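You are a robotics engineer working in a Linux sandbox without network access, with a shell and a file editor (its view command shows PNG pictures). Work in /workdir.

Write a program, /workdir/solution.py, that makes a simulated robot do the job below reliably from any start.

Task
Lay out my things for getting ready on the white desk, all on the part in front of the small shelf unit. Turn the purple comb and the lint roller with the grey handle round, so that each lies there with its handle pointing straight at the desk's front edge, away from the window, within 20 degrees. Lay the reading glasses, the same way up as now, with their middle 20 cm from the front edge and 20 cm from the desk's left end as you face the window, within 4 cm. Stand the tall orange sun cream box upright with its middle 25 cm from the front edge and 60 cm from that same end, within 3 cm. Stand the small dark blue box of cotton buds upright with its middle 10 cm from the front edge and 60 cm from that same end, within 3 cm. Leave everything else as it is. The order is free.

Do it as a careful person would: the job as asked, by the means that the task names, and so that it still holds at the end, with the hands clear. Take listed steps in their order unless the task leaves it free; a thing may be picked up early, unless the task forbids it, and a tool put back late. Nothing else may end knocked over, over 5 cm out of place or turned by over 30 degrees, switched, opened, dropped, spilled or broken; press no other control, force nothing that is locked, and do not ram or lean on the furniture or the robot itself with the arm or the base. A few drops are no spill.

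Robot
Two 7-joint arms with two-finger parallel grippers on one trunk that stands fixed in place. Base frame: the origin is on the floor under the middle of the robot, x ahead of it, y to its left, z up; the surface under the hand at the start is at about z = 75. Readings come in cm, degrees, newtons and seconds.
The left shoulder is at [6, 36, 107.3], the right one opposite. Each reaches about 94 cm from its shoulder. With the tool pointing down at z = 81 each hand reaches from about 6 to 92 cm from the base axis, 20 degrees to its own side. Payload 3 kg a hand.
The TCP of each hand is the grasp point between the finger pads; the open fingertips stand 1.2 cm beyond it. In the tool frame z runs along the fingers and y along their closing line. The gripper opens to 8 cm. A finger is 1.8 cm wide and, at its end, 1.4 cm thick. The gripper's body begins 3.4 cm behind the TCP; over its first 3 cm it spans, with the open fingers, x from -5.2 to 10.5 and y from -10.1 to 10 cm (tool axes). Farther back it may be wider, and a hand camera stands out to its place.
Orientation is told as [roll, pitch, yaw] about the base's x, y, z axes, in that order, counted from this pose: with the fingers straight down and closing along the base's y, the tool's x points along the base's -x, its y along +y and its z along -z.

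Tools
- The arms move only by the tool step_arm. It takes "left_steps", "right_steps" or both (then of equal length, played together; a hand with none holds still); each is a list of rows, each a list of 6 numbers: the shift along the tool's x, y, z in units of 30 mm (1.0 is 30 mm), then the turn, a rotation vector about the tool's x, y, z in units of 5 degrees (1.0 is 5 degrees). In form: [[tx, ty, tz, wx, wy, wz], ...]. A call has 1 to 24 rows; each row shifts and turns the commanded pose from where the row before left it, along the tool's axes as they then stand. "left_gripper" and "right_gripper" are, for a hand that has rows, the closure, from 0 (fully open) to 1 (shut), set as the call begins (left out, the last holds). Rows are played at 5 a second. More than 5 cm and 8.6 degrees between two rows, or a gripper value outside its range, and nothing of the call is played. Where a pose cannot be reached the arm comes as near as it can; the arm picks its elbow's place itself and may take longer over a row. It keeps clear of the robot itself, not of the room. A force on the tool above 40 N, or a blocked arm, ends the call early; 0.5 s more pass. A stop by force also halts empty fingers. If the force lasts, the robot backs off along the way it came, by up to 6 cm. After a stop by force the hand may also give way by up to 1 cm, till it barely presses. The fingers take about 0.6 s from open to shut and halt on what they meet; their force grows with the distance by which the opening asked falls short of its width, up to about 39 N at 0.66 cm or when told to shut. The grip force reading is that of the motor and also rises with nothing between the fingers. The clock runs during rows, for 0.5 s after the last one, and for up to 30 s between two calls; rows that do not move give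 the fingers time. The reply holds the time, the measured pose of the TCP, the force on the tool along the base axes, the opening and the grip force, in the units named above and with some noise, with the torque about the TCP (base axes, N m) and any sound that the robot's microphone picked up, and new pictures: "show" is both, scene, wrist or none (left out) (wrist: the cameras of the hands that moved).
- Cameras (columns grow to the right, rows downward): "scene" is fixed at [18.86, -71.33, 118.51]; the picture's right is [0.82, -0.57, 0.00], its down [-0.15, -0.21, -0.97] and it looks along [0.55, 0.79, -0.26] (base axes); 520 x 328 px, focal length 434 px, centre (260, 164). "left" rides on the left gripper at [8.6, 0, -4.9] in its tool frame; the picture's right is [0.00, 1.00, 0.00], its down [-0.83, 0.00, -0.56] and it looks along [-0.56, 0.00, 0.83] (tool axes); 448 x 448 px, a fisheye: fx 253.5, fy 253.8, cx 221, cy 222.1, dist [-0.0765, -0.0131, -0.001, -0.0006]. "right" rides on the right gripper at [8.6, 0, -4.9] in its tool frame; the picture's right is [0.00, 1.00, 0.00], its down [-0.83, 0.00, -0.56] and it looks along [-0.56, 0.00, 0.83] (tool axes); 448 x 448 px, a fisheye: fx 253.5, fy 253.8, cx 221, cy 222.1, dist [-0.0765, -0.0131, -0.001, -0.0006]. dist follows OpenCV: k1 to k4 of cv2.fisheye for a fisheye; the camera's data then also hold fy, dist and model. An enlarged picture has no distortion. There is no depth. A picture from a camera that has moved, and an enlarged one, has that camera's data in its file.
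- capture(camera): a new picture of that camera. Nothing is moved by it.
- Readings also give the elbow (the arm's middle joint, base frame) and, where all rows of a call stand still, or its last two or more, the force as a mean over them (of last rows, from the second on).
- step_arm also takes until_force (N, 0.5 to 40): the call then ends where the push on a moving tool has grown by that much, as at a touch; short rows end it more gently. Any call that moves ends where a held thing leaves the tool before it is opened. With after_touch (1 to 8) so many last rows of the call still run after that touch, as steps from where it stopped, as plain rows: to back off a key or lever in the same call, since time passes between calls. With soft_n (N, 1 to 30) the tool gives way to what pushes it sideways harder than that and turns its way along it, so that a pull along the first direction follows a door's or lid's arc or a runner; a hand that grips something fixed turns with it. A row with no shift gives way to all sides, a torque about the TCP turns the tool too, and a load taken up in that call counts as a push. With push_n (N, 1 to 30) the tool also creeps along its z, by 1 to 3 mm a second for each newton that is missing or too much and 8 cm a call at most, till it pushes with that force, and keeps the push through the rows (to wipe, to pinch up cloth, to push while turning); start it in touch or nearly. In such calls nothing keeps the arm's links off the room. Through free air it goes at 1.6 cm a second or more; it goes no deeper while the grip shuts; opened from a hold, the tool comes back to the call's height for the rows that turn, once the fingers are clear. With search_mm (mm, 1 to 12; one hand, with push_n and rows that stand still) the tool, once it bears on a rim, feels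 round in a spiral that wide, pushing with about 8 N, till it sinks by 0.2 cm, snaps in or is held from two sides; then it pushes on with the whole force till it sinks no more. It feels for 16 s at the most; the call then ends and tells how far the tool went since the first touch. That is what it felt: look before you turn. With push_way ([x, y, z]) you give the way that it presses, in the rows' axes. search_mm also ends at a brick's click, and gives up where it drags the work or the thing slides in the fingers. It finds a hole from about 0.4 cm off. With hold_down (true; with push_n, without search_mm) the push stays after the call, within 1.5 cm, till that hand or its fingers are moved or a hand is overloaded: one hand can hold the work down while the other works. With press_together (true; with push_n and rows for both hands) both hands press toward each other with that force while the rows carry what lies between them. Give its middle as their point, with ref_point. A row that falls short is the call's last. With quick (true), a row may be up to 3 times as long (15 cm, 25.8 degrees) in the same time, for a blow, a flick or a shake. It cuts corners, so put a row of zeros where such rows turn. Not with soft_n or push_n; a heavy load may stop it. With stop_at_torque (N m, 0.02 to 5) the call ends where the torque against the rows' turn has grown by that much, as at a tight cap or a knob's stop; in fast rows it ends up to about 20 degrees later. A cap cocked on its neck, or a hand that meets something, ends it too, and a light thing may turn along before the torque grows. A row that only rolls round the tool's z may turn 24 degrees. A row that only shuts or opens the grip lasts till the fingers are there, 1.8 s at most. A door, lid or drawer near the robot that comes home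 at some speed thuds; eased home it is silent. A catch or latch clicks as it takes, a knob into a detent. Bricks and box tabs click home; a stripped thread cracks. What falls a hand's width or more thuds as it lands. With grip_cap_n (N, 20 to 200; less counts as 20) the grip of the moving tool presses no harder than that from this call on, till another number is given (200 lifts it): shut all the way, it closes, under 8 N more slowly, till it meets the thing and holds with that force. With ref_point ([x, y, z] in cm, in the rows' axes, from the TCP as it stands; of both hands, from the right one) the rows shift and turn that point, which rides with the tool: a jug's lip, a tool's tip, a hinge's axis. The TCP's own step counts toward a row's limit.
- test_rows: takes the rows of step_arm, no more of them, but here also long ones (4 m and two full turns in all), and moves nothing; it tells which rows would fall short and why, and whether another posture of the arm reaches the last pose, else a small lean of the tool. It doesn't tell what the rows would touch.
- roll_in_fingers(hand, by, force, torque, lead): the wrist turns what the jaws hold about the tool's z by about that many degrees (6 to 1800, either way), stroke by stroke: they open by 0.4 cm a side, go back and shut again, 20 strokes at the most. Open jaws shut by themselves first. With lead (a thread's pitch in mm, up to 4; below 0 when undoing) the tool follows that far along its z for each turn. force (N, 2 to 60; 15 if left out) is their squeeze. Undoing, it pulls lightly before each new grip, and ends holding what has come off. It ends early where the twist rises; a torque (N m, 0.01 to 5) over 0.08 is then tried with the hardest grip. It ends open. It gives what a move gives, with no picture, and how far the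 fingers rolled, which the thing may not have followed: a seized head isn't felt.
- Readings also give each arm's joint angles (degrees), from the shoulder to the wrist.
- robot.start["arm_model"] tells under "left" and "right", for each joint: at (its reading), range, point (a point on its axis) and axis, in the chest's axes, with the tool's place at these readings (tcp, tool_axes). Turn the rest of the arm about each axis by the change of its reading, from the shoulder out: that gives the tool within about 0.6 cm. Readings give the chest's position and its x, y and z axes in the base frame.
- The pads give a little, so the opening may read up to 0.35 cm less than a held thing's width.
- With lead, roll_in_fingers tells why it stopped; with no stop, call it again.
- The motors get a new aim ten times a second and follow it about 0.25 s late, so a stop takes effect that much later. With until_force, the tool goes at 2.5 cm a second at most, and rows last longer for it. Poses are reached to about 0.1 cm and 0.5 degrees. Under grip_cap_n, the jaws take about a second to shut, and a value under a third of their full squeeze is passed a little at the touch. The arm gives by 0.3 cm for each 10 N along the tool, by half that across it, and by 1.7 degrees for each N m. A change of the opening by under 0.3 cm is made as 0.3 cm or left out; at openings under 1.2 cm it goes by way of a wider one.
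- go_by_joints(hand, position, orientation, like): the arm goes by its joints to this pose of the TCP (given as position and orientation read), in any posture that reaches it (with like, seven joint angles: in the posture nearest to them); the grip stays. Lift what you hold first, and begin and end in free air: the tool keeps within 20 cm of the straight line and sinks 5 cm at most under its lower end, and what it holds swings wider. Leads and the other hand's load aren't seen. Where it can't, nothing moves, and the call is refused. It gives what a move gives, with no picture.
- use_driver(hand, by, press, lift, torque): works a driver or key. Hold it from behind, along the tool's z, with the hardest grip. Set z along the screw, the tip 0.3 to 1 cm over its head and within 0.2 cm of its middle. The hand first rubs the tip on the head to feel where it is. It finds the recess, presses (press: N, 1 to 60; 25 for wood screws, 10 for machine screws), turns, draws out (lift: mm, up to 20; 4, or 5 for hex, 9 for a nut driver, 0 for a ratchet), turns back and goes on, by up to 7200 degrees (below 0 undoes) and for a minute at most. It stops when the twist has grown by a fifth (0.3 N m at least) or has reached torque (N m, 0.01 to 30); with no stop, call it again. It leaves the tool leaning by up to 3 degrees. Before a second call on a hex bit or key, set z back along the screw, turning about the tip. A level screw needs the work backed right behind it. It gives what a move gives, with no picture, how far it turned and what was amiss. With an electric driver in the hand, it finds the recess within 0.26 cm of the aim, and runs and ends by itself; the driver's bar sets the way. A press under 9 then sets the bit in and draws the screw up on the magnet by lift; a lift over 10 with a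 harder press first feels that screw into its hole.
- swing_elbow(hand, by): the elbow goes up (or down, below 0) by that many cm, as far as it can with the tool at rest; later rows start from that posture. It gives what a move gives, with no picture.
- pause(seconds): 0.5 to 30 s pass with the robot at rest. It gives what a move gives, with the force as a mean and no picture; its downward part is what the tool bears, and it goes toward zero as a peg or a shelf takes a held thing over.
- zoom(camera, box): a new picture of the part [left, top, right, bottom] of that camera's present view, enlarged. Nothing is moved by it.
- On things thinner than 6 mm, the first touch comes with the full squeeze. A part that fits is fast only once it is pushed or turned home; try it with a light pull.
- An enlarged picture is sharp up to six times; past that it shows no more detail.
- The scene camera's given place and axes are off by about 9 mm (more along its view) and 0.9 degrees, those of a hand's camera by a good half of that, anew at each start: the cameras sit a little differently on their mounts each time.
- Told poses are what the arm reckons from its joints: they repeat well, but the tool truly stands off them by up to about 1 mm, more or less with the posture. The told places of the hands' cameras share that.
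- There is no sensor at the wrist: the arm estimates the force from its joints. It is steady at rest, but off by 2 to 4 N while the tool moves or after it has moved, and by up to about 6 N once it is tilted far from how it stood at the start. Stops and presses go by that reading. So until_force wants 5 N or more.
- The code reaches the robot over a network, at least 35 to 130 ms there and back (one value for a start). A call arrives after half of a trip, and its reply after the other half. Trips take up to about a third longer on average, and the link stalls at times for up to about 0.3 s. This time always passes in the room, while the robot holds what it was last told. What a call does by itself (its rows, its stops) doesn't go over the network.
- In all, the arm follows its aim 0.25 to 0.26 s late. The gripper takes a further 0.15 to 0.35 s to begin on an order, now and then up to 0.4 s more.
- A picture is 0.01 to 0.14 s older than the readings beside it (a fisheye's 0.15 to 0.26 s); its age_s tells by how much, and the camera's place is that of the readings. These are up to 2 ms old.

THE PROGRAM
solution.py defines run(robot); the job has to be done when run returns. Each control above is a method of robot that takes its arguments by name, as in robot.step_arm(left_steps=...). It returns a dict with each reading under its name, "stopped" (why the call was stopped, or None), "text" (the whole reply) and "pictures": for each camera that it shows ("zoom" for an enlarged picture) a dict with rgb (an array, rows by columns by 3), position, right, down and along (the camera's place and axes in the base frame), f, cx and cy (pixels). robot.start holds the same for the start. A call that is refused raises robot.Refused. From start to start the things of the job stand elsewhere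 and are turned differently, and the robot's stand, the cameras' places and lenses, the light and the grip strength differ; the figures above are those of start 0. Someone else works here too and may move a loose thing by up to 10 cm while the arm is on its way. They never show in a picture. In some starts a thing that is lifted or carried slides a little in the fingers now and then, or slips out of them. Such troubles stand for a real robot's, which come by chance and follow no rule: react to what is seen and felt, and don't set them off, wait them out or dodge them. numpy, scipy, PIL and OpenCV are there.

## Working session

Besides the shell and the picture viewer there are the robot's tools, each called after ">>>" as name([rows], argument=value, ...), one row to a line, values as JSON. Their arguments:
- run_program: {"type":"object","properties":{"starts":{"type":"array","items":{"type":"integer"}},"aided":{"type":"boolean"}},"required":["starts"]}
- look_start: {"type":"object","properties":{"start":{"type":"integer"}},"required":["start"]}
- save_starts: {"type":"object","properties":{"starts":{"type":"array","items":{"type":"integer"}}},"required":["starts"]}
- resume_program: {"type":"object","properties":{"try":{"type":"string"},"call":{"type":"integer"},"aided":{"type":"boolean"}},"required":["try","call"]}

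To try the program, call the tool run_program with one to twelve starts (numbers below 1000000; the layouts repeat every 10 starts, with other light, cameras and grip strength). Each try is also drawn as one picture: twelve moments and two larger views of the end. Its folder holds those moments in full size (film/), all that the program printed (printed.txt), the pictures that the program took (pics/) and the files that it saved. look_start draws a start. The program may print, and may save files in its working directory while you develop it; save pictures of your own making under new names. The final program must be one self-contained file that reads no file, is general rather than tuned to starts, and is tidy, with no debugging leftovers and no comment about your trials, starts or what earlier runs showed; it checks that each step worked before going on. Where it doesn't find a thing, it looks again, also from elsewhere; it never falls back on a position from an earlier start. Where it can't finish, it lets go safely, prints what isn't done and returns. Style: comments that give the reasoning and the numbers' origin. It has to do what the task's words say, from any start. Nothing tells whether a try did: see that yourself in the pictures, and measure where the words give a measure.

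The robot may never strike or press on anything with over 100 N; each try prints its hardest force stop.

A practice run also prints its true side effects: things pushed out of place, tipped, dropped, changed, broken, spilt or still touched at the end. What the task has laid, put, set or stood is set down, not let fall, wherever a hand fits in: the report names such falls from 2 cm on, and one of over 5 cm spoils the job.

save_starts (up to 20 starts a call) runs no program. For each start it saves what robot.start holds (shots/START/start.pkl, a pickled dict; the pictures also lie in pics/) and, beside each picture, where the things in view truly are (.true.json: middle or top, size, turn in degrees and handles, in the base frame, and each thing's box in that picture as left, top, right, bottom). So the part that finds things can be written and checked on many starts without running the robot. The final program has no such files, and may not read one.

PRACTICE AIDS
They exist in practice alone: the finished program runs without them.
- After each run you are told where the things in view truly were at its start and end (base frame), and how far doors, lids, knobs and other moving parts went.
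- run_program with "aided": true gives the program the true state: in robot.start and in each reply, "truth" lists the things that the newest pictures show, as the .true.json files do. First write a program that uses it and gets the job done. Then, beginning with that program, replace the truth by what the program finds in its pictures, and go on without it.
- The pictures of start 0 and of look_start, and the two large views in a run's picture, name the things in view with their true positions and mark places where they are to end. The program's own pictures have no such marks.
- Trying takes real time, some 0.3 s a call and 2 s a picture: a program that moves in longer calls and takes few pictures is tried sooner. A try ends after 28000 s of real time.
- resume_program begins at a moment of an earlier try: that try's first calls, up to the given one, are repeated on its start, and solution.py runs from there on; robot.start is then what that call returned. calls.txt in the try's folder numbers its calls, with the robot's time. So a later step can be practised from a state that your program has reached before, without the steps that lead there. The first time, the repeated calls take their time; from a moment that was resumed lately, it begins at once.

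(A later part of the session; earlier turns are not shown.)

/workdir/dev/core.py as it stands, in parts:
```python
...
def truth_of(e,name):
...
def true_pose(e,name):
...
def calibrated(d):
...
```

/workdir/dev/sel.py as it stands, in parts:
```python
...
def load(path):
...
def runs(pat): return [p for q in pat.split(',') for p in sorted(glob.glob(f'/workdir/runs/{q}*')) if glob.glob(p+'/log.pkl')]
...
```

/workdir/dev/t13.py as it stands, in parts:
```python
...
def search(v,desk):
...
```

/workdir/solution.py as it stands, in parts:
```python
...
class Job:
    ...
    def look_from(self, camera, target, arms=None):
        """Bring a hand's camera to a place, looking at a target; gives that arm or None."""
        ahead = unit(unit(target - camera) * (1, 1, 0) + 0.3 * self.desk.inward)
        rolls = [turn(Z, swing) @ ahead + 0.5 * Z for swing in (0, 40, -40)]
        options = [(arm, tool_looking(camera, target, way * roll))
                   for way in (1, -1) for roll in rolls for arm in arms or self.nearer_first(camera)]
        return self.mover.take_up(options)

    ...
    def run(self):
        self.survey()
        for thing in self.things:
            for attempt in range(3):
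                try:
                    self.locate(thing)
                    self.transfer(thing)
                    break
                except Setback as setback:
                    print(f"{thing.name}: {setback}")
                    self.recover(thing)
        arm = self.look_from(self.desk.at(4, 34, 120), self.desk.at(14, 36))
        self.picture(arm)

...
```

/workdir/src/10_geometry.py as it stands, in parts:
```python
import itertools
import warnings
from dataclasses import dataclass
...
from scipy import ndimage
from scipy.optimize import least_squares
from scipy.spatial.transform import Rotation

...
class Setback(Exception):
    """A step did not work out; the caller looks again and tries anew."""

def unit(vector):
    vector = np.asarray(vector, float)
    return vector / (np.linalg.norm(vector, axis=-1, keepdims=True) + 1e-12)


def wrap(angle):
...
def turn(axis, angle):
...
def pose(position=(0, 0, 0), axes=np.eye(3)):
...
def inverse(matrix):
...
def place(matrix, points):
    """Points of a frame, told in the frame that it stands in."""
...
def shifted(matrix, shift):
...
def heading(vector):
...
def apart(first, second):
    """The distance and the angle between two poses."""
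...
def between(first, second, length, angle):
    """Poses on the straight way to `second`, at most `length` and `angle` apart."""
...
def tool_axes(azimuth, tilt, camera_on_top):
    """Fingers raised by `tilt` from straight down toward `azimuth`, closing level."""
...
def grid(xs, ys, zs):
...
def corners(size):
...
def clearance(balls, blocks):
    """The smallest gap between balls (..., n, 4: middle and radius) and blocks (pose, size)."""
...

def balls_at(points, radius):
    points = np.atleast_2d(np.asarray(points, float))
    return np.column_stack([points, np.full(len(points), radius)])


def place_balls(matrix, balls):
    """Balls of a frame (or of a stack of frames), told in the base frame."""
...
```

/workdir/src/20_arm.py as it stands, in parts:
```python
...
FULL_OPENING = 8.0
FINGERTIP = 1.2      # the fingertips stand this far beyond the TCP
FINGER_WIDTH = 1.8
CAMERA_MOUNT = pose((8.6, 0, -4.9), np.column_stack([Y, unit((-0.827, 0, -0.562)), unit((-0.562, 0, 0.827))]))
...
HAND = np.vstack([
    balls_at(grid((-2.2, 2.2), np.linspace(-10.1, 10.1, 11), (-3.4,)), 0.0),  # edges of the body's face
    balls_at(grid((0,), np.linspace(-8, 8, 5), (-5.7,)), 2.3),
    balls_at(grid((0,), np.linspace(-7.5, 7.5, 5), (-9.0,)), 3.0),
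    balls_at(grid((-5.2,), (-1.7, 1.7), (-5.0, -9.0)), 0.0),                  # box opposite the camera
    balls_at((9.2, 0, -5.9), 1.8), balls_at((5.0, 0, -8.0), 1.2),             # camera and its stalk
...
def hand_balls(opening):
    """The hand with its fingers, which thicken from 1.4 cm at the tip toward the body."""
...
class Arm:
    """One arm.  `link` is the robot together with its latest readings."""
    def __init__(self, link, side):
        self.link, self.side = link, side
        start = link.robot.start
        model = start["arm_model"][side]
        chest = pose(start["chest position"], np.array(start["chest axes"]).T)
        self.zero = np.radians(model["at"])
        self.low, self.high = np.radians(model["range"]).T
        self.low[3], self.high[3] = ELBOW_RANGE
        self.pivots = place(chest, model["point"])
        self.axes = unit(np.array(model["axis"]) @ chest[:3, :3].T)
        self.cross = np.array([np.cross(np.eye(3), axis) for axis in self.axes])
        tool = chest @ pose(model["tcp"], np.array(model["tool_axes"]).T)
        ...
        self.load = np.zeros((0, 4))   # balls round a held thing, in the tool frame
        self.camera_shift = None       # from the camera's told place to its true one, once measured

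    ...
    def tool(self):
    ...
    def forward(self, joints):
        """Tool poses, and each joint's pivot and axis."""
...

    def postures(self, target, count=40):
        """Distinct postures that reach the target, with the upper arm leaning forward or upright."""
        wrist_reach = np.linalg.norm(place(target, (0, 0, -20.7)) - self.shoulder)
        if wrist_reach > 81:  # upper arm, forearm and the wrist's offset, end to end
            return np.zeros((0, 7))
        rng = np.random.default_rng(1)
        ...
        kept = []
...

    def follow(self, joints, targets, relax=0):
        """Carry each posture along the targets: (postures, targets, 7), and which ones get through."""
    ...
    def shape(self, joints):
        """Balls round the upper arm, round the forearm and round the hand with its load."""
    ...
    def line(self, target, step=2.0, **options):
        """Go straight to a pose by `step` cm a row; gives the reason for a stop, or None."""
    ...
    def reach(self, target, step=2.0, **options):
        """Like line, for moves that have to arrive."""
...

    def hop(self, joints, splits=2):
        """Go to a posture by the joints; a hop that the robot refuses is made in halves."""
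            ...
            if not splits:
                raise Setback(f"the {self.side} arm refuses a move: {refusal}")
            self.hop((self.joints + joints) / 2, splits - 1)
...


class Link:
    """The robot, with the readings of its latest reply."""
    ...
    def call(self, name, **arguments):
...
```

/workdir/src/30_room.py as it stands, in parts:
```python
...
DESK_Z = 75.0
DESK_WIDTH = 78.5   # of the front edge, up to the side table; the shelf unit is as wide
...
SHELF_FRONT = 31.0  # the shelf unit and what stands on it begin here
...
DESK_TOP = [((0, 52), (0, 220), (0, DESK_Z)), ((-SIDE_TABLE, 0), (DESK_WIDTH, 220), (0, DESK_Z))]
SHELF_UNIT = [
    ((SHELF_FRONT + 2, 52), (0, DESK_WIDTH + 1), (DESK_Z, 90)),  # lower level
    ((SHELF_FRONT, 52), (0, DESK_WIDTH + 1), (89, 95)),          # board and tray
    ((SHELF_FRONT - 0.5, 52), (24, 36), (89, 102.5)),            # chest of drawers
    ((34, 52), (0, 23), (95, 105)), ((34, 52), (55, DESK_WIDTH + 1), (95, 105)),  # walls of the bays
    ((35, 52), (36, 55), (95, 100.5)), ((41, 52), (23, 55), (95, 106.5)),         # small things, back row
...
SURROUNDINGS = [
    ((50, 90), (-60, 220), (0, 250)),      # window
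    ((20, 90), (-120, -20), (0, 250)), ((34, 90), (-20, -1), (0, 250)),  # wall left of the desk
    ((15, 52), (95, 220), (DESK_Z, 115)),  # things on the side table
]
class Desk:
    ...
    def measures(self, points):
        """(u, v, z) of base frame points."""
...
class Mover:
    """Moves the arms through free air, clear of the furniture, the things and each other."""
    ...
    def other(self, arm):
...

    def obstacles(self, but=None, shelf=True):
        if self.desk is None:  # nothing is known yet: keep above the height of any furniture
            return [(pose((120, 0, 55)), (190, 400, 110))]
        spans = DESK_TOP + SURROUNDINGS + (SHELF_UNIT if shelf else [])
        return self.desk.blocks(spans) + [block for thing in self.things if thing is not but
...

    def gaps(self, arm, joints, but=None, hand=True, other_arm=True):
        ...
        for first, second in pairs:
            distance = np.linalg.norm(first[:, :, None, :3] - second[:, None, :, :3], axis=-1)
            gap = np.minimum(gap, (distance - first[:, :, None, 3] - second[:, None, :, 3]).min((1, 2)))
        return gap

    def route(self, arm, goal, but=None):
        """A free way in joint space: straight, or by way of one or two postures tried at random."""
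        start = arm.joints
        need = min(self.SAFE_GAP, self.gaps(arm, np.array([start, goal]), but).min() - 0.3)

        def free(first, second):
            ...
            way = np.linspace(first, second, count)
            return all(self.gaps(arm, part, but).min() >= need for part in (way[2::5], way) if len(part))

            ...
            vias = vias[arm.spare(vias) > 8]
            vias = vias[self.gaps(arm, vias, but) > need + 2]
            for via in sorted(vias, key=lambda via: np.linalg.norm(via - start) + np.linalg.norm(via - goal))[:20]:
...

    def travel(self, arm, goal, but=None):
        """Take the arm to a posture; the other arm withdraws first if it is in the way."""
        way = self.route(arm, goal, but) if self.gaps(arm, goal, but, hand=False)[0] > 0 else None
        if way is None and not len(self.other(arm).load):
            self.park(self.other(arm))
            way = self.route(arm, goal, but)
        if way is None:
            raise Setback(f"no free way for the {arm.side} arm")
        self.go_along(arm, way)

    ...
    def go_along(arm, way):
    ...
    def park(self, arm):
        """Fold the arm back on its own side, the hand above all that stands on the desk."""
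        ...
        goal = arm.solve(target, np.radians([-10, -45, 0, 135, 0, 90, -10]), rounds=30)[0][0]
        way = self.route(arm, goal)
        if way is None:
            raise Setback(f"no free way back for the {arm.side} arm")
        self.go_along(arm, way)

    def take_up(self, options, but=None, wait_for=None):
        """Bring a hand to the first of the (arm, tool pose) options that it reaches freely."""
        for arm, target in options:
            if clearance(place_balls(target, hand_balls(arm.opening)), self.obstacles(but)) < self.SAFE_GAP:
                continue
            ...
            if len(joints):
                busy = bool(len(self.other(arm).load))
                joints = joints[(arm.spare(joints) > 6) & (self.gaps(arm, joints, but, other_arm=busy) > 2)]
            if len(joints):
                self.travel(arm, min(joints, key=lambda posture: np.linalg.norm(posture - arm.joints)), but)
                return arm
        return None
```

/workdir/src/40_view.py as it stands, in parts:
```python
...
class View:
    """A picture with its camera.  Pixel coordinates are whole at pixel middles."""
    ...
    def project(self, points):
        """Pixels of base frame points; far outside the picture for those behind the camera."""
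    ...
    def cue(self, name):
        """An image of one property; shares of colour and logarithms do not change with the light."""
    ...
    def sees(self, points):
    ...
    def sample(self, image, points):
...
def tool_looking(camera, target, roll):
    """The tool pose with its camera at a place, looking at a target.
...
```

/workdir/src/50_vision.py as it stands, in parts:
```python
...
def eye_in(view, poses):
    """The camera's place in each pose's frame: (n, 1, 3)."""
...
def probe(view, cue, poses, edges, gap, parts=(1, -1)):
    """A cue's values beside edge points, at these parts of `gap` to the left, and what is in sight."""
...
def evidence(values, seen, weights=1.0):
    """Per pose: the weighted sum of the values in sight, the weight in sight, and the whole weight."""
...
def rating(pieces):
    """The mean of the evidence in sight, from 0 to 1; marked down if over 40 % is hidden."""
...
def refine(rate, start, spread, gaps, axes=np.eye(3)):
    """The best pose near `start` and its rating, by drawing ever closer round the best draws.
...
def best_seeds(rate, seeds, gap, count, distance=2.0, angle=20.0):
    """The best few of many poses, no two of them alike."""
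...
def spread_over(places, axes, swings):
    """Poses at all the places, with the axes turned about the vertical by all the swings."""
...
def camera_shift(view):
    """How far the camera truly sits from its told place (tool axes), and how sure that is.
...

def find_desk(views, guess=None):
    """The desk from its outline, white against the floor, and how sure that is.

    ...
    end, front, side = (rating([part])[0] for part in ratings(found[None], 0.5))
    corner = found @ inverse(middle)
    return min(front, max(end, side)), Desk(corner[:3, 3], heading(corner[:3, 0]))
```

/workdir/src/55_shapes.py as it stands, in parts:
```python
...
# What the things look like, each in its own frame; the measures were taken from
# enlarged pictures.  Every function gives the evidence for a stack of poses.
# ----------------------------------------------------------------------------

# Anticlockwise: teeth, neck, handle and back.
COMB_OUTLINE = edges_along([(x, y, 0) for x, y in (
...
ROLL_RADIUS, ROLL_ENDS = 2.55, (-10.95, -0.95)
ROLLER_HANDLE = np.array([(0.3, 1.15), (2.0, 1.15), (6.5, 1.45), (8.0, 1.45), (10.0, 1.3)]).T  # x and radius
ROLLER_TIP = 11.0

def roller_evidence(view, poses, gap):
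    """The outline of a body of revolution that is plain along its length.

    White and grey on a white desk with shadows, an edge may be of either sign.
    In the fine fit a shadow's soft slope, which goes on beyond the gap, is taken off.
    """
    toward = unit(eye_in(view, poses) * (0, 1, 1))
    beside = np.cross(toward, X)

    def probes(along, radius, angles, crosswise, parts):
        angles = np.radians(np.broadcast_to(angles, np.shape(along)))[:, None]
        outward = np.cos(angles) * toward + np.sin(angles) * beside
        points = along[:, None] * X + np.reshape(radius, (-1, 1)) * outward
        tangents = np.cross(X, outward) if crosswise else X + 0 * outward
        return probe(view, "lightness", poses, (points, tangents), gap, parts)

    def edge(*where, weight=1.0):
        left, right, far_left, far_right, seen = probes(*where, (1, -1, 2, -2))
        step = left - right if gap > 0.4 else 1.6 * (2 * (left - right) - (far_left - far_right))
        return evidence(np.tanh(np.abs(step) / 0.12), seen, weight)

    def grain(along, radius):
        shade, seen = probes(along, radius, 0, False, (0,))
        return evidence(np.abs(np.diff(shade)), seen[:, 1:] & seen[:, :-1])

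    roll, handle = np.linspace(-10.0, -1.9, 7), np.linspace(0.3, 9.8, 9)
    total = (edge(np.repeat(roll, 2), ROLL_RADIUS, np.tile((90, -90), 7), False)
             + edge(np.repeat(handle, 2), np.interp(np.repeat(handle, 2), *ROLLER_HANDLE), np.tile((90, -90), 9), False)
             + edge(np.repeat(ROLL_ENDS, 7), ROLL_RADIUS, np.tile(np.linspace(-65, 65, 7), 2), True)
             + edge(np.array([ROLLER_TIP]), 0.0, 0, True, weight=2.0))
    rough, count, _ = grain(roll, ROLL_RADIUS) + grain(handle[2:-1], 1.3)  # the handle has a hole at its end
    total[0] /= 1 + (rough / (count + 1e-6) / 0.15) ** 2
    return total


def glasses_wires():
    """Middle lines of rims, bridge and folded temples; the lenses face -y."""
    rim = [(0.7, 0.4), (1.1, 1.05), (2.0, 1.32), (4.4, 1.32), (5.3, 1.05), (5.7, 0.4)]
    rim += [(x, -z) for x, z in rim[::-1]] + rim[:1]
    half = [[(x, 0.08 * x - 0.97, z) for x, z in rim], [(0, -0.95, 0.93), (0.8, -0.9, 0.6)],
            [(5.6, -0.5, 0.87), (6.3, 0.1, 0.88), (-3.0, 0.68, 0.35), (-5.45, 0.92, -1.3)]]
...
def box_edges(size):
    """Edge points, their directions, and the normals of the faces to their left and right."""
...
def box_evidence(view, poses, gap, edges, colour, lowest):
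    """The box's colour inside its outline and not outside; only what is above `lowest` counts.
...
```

View /workdir/view/a.png

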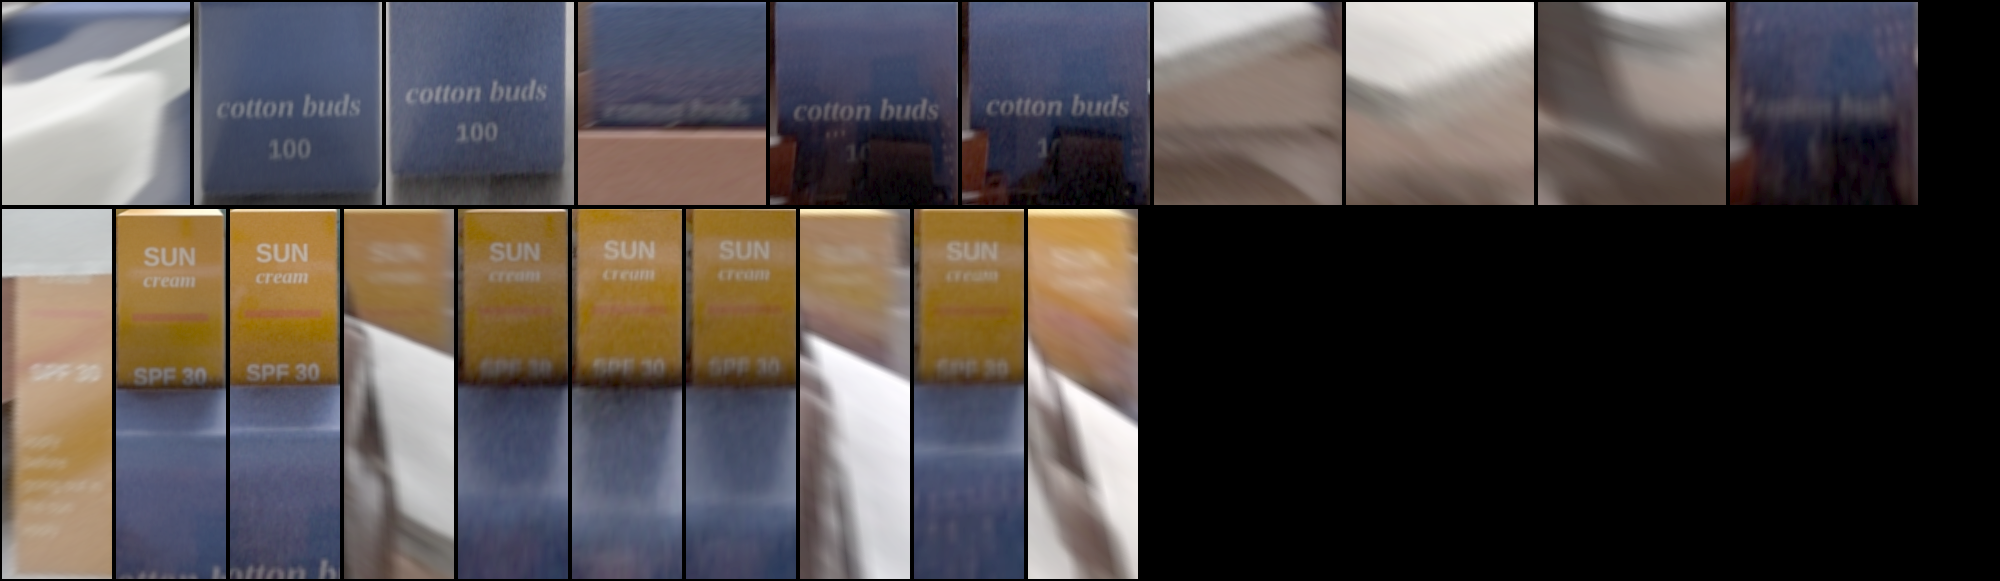

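```bash
cd /workdir && python3 - <<'EOF'
p='src/55_shapes.py'; s=open(p).read()
a=s.index("def roller_evidence("); b=s.index("def glasses_wires(")
s=s[:a]+'''def roller_evidence(view, poses, gap):
    """The outline of a body of revolution that is plain along its length.

    On the whole the roll is lighter and the handle darker than the desk, which
    guides the coarse search.  In the hand's shadow an edge may be of either sign,
    so the fine fit takes any step, less the soft slope that goes on beyond the gap.
    """
    toward = unit(eye_in(view, poses) * (0, 1, 1))
    beside = np.cross(toward, X)

    def probes(along, radius, angles, crosswise, parts):
        angles = np.radians(np.broadcast_to(angles, np.shape(along)))[:, None]
        outward = np.cos(angles) * toward + np.sin(angles) * beside
        points = along[:, None] * X + np.reshape(radius, (-1, 1)) * outward
        tangents = np.cross(X, outward) if crosswise else X + 0 * outward
        return probe(view, "lightness", poses, (points, tangents), gap, parts)

    def edge(signs, *where):
        left, right, far_left, far_right, seen = probes(*where, (1, -1, 2, -2))
        step = left - right
        if gap > COARSE - 0.1:
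            return evidence(np.tanh(np.sign(signs) * step / 0.12), seen, np.abs(signs))
        if gap < 0.4:
            step = 1.6 * (2 * step - (far_left - far_right))
        return evidence(np.tanh(np.abs(step) / 0.12), seen, np.abs(signs))

    def grain(along, radius):
        shade, seen = probes(along, radius, 0, False, (0,))
        return evidence(np.abs(np.diff(shade, 2)), seen[:, 2:] & seen[:, 1:-1] & seen[:, :-2])

    roll, handle = np.linspace(-10.0, -1.9, 7), np.linspace(0.3, 9.8, 9)
    total = edge(np.repeat((1, -1), 7), np.repeat(ROLL_ENDS, 7), ROLL_RADIUS, np.tile(np.linspace(-65, 65, 7), 2), True)
    total += edge(2, np.array([ROLLER_TIP]), 0.0, 0, True)
    for side in (1, -1):
        total += edge(-side, roll, ROLL_RADIUS, 90 * side, False)
        total += edge(side, handle, np.interp(handle, *ROLLER_HANDLE), 90 * side, False)
    rough, count, _ = grain(roll, ROLL_RADIUS) + grain(handle[2:-1], 1.3)  # the handle has a hole at its end
    total[0] /= 1 + (rough / (count + 1e-6) / 0.2) ** 2
    return total


'''+s[b:]
s=s.replace("# Anticlockwise: teeth","COARSE, FINE = 0.8, (0.6, 0.3, 0.15)  # gaps for choosing among seeds, and for refining one\n\n# Anticlockwise: teeth")
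open(p,'w').write(s)
EOF
python3 dev/t13.py roller 005,006,008 "'survey' in s" | cut -c1-60;  python3 dev/t10.py roller 005,006,008 | head -4
```

```text
/005_start0 0 on desk vis 1.0 true 0.76 false 0.51 54648 1.5
006_start11 0 on desk vis 1.0 true 0.71 false 0.48 55224 1.5
006_start12 0 on desk vis 1.0 true 0.74 false 0.48 56448 1.5
006_start13 0 on desk vis 1.0 true 0.82 false 0.57 54648 1.5
006_start14 0 on desk vis 1.0 true 0.84 false 0.81 56304 1.6
006_start15 0 on desk vis 1.0 true 0.71 false 0.43 56124 1.6
006_start16 0 on desk vis 1.0 true 0.80 false 0.50 56304 1.5
008_start12 0 on desk vis 1.0 true 0.65 false 0.63 56376 1.6
008_start14 0 on desk vis 1.0 true 0.84 false 0.81 56304 1.6
008_start20 0 on desk vis 1.0 true 0.67 false 0.57 55260 1.6
008_start27 0 on desk vis 1.0 true 0.80 false 0.70 55584 1.6
008_start28 0 on desk vis 1.0 true 0.77 false 0.47 54072 1.5
008_start29 0 on desk vis 1.0 true 0.76 false 0.50 54252 1.6
('desk', 'at') 5 rating min 0.52 med 0.59 err mean [0.07 0.58 0.41] sd [1.08 0.84 4.07] max [1.66 2.14 6.79] t 0.04
('desk', 'far') 13 rating min 0.69 med 0.77 err mean [ 0.01  0.02 -0.05] sd [0.22 0.27 0.65] max [0.51 0.71 1.19] t 0.05
('desk', 'tcp>4.5') 5 rating min 0.64 med 0.68 err mean [-0.04  0.   -0.34] sd [0.06 0.08 0.86] max [0.12 0.14 1.67] t 0.04
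('desk', 'tcp>9') 11 rating min 0.73 med 0.91 err mean [-0.04  0.02  0.43] sd [0.13 0.11 0.48] max [0.3  0.16 1.37] t 0.04
```

```bash
cd /workdir && python3 dev/t13.py roller 006_start14,008_start12,008_start27,008_start20 "'survey' in s" | cut -c1-60
```

```text
006_start14 0 on desk vis 1.0 true 0.84 false 0.81 56304 1.4
008_start12 0 on desk vis 1.0 true 0.65 false 0.63 56376 1.6
008_start27 0 on desk vis 1.0 true 0.80 false 0.70 55584 1.5
008_start20 0 on desk vis 1.0 true 0.67 false 0.57 55260 1.5
```

View /workdir/view/a.png

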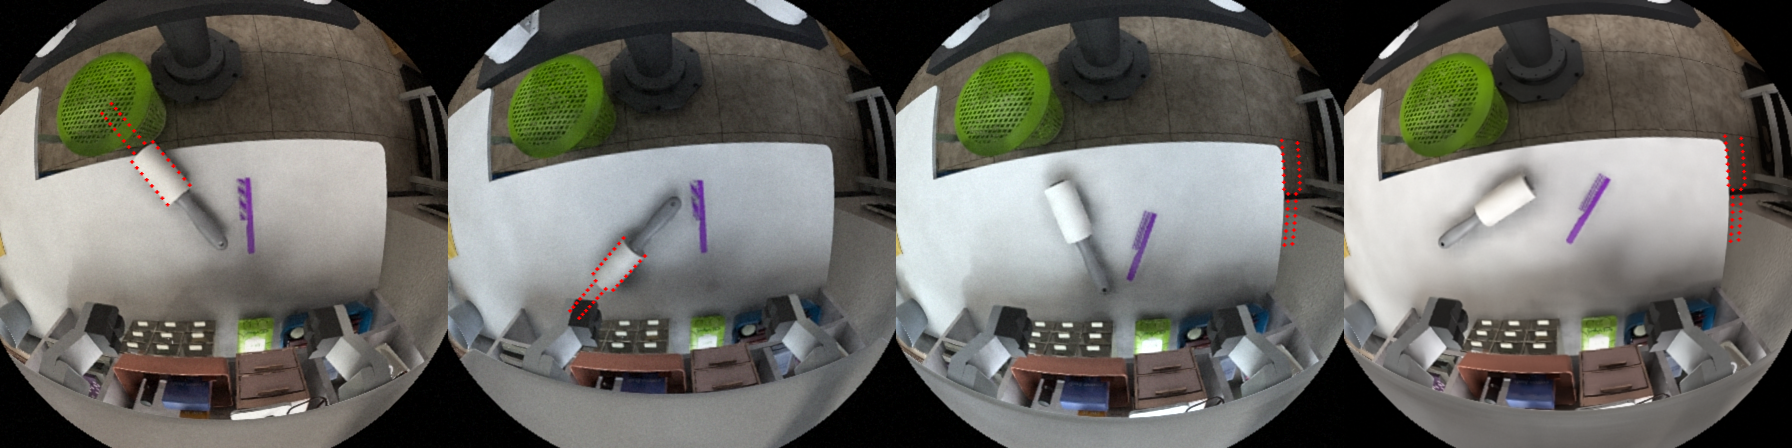

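```bash
cd /workdir && python3 - <<'EOF'
p='src/55_shapes.py'; s=open(p).read()
s=s.replace('''        return evidence(np.tanh(np.abs(step) / 0.12), seen, np.abs(signs))
''','''        steady = ndimage.uniform_filter1d(np.tanh(step / 0.12), 4)  # grain has no steady sign
        return evidence(np.abs(steady), seen, np.abs(signs))
''').replace('''    total = edge(np.repeat((1, -1), 7), np.repeat(ROLL_ENDS, 7), ROLL_RADIUS, np.tile(np.linspace(-65, 65, 7), 2), True)
    total += edge(2, np.array([ROLLER_TIP]), 0.0, 0, True)
    for side in (1, -1):
''','''    total = edge(2, np.array([ROLLER_TIP]), 0.0, 0, True)
    for side, end in zip((1, -1), ROLL_ENDS):
        total += edge(side, np.full(7, end), ROLL_RADIUS, np.linspace(-65, 65, 7), True)
''').replace("def edge(signs, *where)","def edge(sign, *where)").replace("signs","sign").replace("np.abs(sign)","abs(sign)")
open(p,'w').write(s)
EOF
python3 dev/t13.py roller 005,006,008 "'survey' in s" | cut -c1-60;  python3 dev/t10.py roller 005,006,008 | head -4; python3 dev/t13.py glasses 006,008_start14,008_start12 "'survey' in s or 'recover' in s or ('run' in s[:4] and 'picture' in s and 'transfer' not in s and 'locate' not in s)" | cut -c1-100
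```

```text
/005_start0 0 on desk vis 1.0 true 0.69 false 0.46 54648 1.5
006_start11 0 on desk vis 1.0 true 0.69 false 0.42 55224 1.5
006_start12 0 on desk vis 1.0 true 0.71 false 0.43 56448 1.5
006_start13 0 on desk vis 1.0 true 0.77 false 0.54 54648 1.5
006_start14 0 on desk vis 1.0 true 0.82 false 0.68 56304 1.6
006_start15 0 on desk vis 1.0 true 0.70 false 0.37 56124 1.6
006_start16 0 on desk vis 1.0 true 0.78 false 0.41 56304 1.6
008_start12 0 on desk vis 1.0 true 0.68 false 0.54 56376 1.6
008_start14 0 on desk vis 1.0 true 0.82 false 0.67 56304 1.6
008_start20 0 on desk vis 1.0 true 0.73 false 0.51 55260 1.6
008_start27 0 on desk vis 1.0 true 0.76 false 0.63 55584 1.7
008_start28 0 on desk vis 1.0 true 0.39 false 0.35 54072 1.8
008_start29 0 on desk vis 1.0 true 0.74 false 0.38 54252 1.7
('desk', 'at') 5 rating min 0.30 med 0.40 err mean [0.78 0.42 1.8 ] sd [0.47 0.85 3.18] max [1.33 2.08 7.48] t 0.05
('desk', 'far') 13 rating min 0.67 med 0.72 err mean [ 0.02  0.01 -0.16] sd [0.2  0.28 0.73] max [0.42 0.72 1.45] t 0.06
('desk', 'tcp>4.5') 5 rating min 0.48 med 0.60 err mean [ 0.22 -0.02  0.03] sd [0.2  0.23 0.94] max [0.4  0.35 1.61] t 0.05
('desk', 'tcp>9') 11 rating min 0.78 med 0.88 err mean [-0.01  0.02  0.29] sd [0.12 0.11 0.36] max [0.23 0.16 0.77] t 0.05
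006_start11 0 absent  vis 0.0 true 0.00 false 0.25 26208 1.3s tilt 0 [0. 1. 0.]
006_start11 37 on desk vis 1.0 true 0.51 false 0.28 43560 1.5s tilt 0 [0. 0. 1.]
006_start12 0 absent  vis 0.0 true 0.00 false 0.23 29304 1.0s tilt 0 [0. 1. 0.]
006_start12 11 absent  vis 0.0 true 0.00 false 0.42 21888 0.8s tilt 0 [-0.  0. -1.]
006_start12 13 absent  vis 0.0 true 0.00 false 0.23 32256 1.1s tilt 0 [0. 1. 0.]
006_start12 44 on desk vis 1.0 true 0.52 false 0.35 49248 1.5s tilt 0 [0. 0. 1.]
006_start13 0 absent  vis 0.0 true 0.00 false 0.21 35064 1.1s tilt 0 [0. 1. 0.]
006_start13 42 on desk vis 1.0 true 0.53 false 0.35 51624 1.4s tilt 0 [ 0. -0.  1.]
006_start14 0 absent  vis 0.0 true 0.00 false 0.24 34056 1.1s tilt 0 [0. 1. 0.]
006_start14 19 on desk vis 1.0 true 0.69 false 0.29 32688 1.2s tilt 94 [0. 1. 0.]
006_start14 21 on desk vis 1.0 true 0.53 false 0.23 43848 1.3s tilt 94 [0. 1. 0.]
006_start14 38 on desk vis 1.0 true 0.56 false 0.22 46728 1.5s tilt 94 [0. 1. 0.]
006_start15 0 absent  vis 0.0 true 0.00 false 0.21 30240 1.0s tilt 0 [0. 1. 0.]
006_start15 38 on desk vis 1.0 true 0.45 false 0.30 46584 1.4s tilt 0 [0. 0. 1.]
006_start16 0 absent  vis 0.0 true 0.00 false 0.22 29520 1.1s tilt 0 [0. 1. 0.]
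006_start16 39 on desk vis 1.0 true 0.53 false 0.32 49680 1.6s tilt 0 [0. 0. 1.]
008_start14 0 absent  vis 0.0 true 0.00 false 0.24 34128 1.4s tilt 0 [-0.  1.  0.]
008_start12 0 absent  vis 0.0 true 0.00 false 0.22 30816 1.3s tilt 0 [0. 1. 0.]
008_start12 18 absent  vis 0.0 true 0.00 false 0.26 12168 0.5s tilt 0 [ 0. -1.  0.]
008_start12 20 absent  vis 0.0 true 0.00 false 0.22 37584 1.2s tilt 0 [-0.  1.  0.]
```

```bash
cd /workdir && cat > dev/t15.py <<'EOF'
exec(open('/workdir/dev/core.py').read())
OE=box_edges(np.array([4.2,2.8,14.2])); BE=box_edges(np.array([7.2,2.6,7.8]))
for name,E,c,h in (('blue box of cotton buds',BE,'blue',7.8),('orange sun cream box',OE,'orange',14.2)):
  rows=[]
  for p in runs('005,006,008'):
    d=load(p); V=calibrated(d)
    for i,e in enumerate(d['log']):
        if e['thing']!=name or e['stack'][:2]!=['picture','transfer'] and e['stack'][1:3]!=['picture','transfer']: continue
        t=truth_of(e,name); v=V(e)
        if t is None or v.opening<3: continue
        T=true_pose(e,name); held=inverse(T)@v.tool
        S=v.tool@pose((0.7,0,-0.3),turn(Y,3))
        rate=lambda P,g: rating([box_evidence(v,P@inverse(held),g,E,c,0)])
        r,F=refine(rate,S,(0.7,0.05,0.7,0,4,0),FINE,v.tool[:3,:3]); B=F@inverse(held)
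        tilt=np.degrees(np.arctan2(B[:3,2]@T[:3,1],B[2,2])); foot=place(B,corners(np.array([1,2.7,h])))[:,2].min()
        rows.append((r,tilt,t['tilt'],foot-t['foot_top_z'][0],*place(inverse(T),B[:3,3])[1:]))
  rows=np.array(rows); print(name,len(rows)); print(rows[rows[:,2]>1]); z=rows[rows[:,2]<=1]; print('level: mean',z.mean(0),'sd',z.std(0),'min',z.min(0),'max',z.max(0))
EOF
python3 dev/t15.py
```

```text
blue box of cotton buds 24
[[ 0.96  1.95  4.    0.05  0.31 -0.01]]
level: mean [ 0.97  0.37  0.22 -0.06  0.27 -0.06] sd [0.01 0.62 0.41 0.08 0.08 0.09] min [ 0.94 -0.74  0.   -0.25  0.11 -0.23] max [0.98 1.46 1.   0.07 0.49 0.09]
orange sun cream box 24
[]
level: mean [ 1.   -2.    0.21  0.03  0.39  0.07] sd [0.01 1.74 0.41 0.26 0.21 0.26] min [ 0.98 -4.96  0.   -0.49 -0.01 -0.44] max [1.   0.98 1.   0.48 0.8  0.48]
```

```bash
cd /workdir && cat > src/60_things.py <<'EOF'
# ----------------------------------------------------------------------------
# The five things: how to find them, how to take them and where they belong.  A
# thing's frame sits in its middle, x along its length or width, z up as it
# should stand.
# ----------------------------------------------------------------------------

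SAME = np.eye(3)
OVER = turn(X, 180)


@dataclass
class Grasp:
    held: np.ndarray       # the tool in the thing's frame, once the pads have squared the thing
    width: float           # of the thing between the pads
    opening: float         # of the fingers on the way in
    standoff: np.ndarray   # from the grasp back to where the hand takes a close look (base frame)
    cost: float = 0.0
    skew: float = 0.0      # the hand comes in turned by this much about the thing's z
    rise: float = 0.0      # straight up before the thing is free to move sideways
    in_tray: bool = False  # a tight fit worked out by hand, finer than the shelf's rough blocks

    def tool(self, at):
        """Where the fingers shut on a thing that lies at this pose."""
        return at @ pose(self.held[:3, 3], turn(Z, self.skew) @ self.held[:3, :3])


def tip_depth(tilt):
    """How far the lowest corner of the fingertips lies under the TCP."""
    return FINGERTIP * np.cos(np.radians(tilt)) + FINGER_WIDTH / 2 * abs(np.sin(np.radians(tilt)))


class Thing:
    force = 20              # the gentlest grip there is
    spot, tolerance = None, 0.0   # (u, v) that the task names
    colour = None
    restings = (SAME,)      # the ways it can lie on a level top
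    symmetries = (SAME,)    # turns that leave its outline as it is
    shelf = None            # (u span, v span, z) of the top that it stands on at first
    looks = (1.0,)          # parts of the standoff from which it is looked at on the way in
    least, sure = 0.6, 0.88  # ratings: below the first it is not seen, above the second no other fit can be better

    def __init__(self, name, size, desk):
        self.name, self.size, self.desk = name, np.array(size, float), desk
        self.pose = None      # where it is, or None if that has to be looked for
        self.last = None      # where it was last seen or held
        self.done = False
        self.fallen = False   # it has left the fingers without being set down
        self.way_up_known = True
        self.hemmed_in = False

    # Shape

    def blocks(self, at=None):
        at = self.pose if at is None else at
        return [] if at is None else [(at, self.size)]

    def balls(self):
        """The thing as balls in its own frame, for keeping it clear while it is carried."""
        steps = [np.linspace(-side / 2, side / 2, 2 + int(side / 3)) for side in self.size]
        return balls_at(grid(*steps), 0.0)

    def on_desk(self):
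        return place(self.pose, corners(self.size))[:, 2].min() < DESK_Z + 1.5

    def upright(self):
        return self.pose[2, 2] > 0.9

    def resting(self, u, v, axes, top=DESK_Z):
        return pose(self.desk.at(u, v, top + np.abs(axes[2]) @ self.size / 2), axes)

    # Finding

    def likely(self, view, places):
        """Which places are worth trying: those next to some of its colour."""
        near = places[:, None] + grid((-1, 0, 1), (-1, 0, 1), (0,))
        return view.sample(view.cue(self.colour), near).max(1) > 0.06

    def seeds(self, view):
        """Stacks of poses to try: each way of lying, all over the desk and its place on the shelf."""
        tops = [((-1, SHELF_FRONT + 3), (0, DESK_WIDTH + 8), DESK_Z, 1.3, self.restings)]
        if self.shelf:
            tops.append((*self.shelf, 0.8, self.restings if self.fallen else (SAME,)))
        for us, vs, top, step, restings in tops:
            for axes in restings:
                height = self.resting(0, 0, axes, top)[2, 3]
                places = self.desk.at(*grid(np.arange(*us, step), np.arange(*vs, step), (height,)).T)
                places = places[view.sees(places) & self.likely(view, places)]
                if len(places):
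                    yield spread_over(places, axes, np.arange(0, 180 if len(self.symmetries) > 1 else 360, 10))

    def rate(self, views):
        return lambda poses, gap: rating([self.evidence(view, poses, gap) for view in views])

    def find(self, views):
        """Its pose as the views show it, or None: first where it is thought to be, then anywhere."""
        rate, spread = self.rate(views), (0.8, 0.8, 0, 0, 0, 4)
        fits = [(0.0, None)]
        if self.pose is not None:
            rated, found = refine(rate, self.pose, spread, (0.6, 0.3, 0.15))
            fits.append((rated + 0.03, found))  # of two fits about as good, the expected one
        if fits[-1][0] < self.sure or self.fallen:
            count = max(3, 8 // len(self.restings))
            fits += [refine(rate, seed, spread, (COARSE, 0.35, 0.15))
                     for seeds in self.seeds(views[-1]) for seed in best_seeds(rate, seeds, COARSE, count)]
        rated, found = max(fits, key=lambda fit: fit[0])
        return found if rated >= self.least else None

    def seen_at(self, found):
        """Take note of a find.  Of like-looking poses it is the one that its corners reach soonest."""
        if found is not None:
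            if self.last is not None:
                tips = corners(self.size)
                found = min((found @ pose(axes=axes) for axes in self.symmetries), key=lambda each: np.linalg.norm(
                    place(each, tips) - place(self.last, tips), axis=1).sum())
                if self.on_desk_before() and abs(found[2, 2] - self.last[2, 2]) > 0.5:
                    self.lose_track()
            self.last = found
        self.pose = found

    def on_desk_before(self):
        return self.last[2, 3] < DESK_Z + 9

    def lose_track(self):
        """It has tumbled, so which way up it lies has to be seen anew."""
        self.way_up_known = False

    def in_hand(self, view, held):
        """The tool in the thing's frame as the hand's camera shows it, if that can be told."""
        return held

    # Where it belongs

    def miss(self):
        return np.linalg.norm(self.desk.measures(self.pose[:3, 3])[:2] - self.spot)

    def laid_out(self, others):
        # A third of the task's tolerance is left for errors in finding the desk's edges.
        return self.on_desk() and self.upright() and self.miss() < self.tolerance * 2 / 3

    def elbow_room(self):
        """Balls that comb and roller have to keep out of until this thing is laid out."""
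        room = balls_at(self.desk.at(*self.spot), self.size[0] / 2 + (2.0 if self.size[0] > 10 else 3.5))
        if self.hemmed_in and self.pose is not None:
            room = np.vstack([room, balls_at(self.pose[:3, 3], self.size.max() / 2 + 5)])
        return room

    def goals(self, others):
        """(cost, pose) at the named spot; the heading is free, square to the desk preferred."""
        square = self.desk.azimuth + 90 * np.round(wrap(heading(self.pose[:3, 0]) - self.desk.azimuth) / 90)
        return [(abs(swing) / (20 if self.upright() else 90), self.resting(*self.spot, turn(Z, square + swing)))
                for swing in (0, 20, -20, 45, -45, 65, -65, 90, -90, 180, 135, -135)]

    def stopovers(self, others):
        """(cost, pose) from where a new grasp may reach a goal: as it lies, at or near its spot, but turned."""
        places = (self.spot, (14.0, self.spot[1]), (12.0, 39.0))
        return [(rank + abs(abs(swing) - 90) / 45, self.resting(u, v, turn(Z, swing) @ self.pose[:3, :3]))
                for rank, (u, v) in enumerate(places) for swing in (90, -90, 135, -135, 45, -45, 0)]


class HandledThing(Thing):
    """Lies on the desk with its handle along +x and is to point that at the front edge."""

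    lanes = ()  # v of its places, the best first; they leave the three named spots free
    looks = (1.0, 0.65)

    def lose_track(self):
        """Either way up will do."""

    def laid_out(self, others):
        outline = self.desk.measures(place(self.pose, corners(self.size)))
        inside = (outline[:, :2] > 2.5).all() and (outline[:, :2] < (SHELF_FRONT - 1, DESK_WIDTH - 3)).all()
        aim = abs(wrap(heading(self.pose[:3, 0]) - self.desk.azimuth - 180))
        return inside and aim < 12 and self.leaves_room(self.pose, others, -1.5)

    def leaves_room(self, at, others, margin):
        """Whether the hand still gets at the things that are yet to be laid out, and at their spots."""
        wanted = [thing.elbow_room() for thing in others if not thing.done]
        return all(clearance(balls, self.blocks(at)) > margin for balls in wanted if balls is not None)

    def face(self):
        return SAME if self.upright() else OVER

    def goals(self, others):
        # u = 16 is the middle of the free strip of desk; 13.8 is for an arm at the end of its reach.
        places = [(2.0 * rank + extra, self.resting(u, v, turn(Z, self.desk.azimuth + 180) @ self.face()))
                  for rank, v in enumerate(self.lanes) for extra, u in ((0, 16.0), (1, 13.8))]
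        return [(cost, at) for cost, at in places if self.leaves_room(at, others, 0.8)]

    def stopovers(self, others):
        """Half way round, in the middle of the desk."""
        swing = wrap(self.desk.azimuth + 180 - heading(self.pose[:3, 0])) / 2
        return [(abs(v - 40) / 10, self.resting(15.0, v, turn(Z, swing) @ self.pose[:3, :3]))
                for v in (40, 28, 52, 16, 64)]

    def grasps_at(self, points, height, width, opening):
        """From above across the handle; leaning along the handle only where reach calls for it.

        `height` is that of the fingertips' lowest corner over the thing's middle.
        """
        options, face = [], self.face()
        for (rank, point), tilt, flipped in itertools.product(enumerate(points), (0, 12, -12, 22, -22), (0, 1)):
            held = pose((*point, 0) + face @ Z * (height + tip_depth(tilt)), face @ tool_axes(0, tilt, flipped))
            options.append(Grasp(held, width, opening, 13.5 * Z, 2 * rank + abs(tilt) / 2))
        return options


class Comb(HandledThing):
    colour, restings = "purple", (SAME, OVER)
    lanes = (31.0, 29.5, 33.0, 51.5, 69.0, 72.0, 8.0, 37.0, 41.0, 46.0)
    evidence = staticmethod(comb_evidence)

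    def __init__(self, desk):
        super().__init__("purple comb", (14.0, 2.4, 0.4), desk)

    def grasps(self):
        # 4 mm thin: the fingertips have to be down on the desk.
        return self.grasps_at([(2.2, 0.55), (4.5, 0.55)], 0.1 - self.size[2] / 2, 1.2, 4.0)

    def elbow_room(self):
        return None if self.pose is None else place_balls(self.grasps()[0].tool(self.pose), hand_balls(4.0))


class Roller(HandledThing):
    force = 200  # held behind its weight, it needs the full grip
    lanes = (46.0, 48.5, 43.0, 40.0, 37.0, 72.0, 34.0, 6.5)
    least, sure = 0.52, 0.78
    evidence = staticmethod(roller_evidence)

    def __init__(self, desk):
        super().__init__("lint roller", (2 * ROLLER_TIP, 2 * ROLL_RADIUS, 2 * ROLL_RADIUS), desk)

    def blocks(self, at=None):
        at = self.pose if at is None else at
        if at is None:
            return []
        return [(at @ pose((np.mean(ROLL_ENDS), 0, 0)), (np.ptp(ROLL_ENDS), *self.size[1:])),
                (at @ pose(((ROLL_ENDS[1] + ROLLER_TIP) / 2, 0, 0)), (ROLLER_TIP - ROLL_ENDS[1], 2.8, 2.8))]

    def likely(self, view, places):
        return True

    def grasps(self):
        # By the handle, close to the roll, with its axis in the groove that runs across the pads.
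        options = self.grasps_at([(1.6, 0), (4.0, 0)], -0.7, 2.3, 5.5)
        return [grasp for grasp in options if clearance(place_balls(grasp.tool(self.pose), HAND), self.blocks()) > 0.3]

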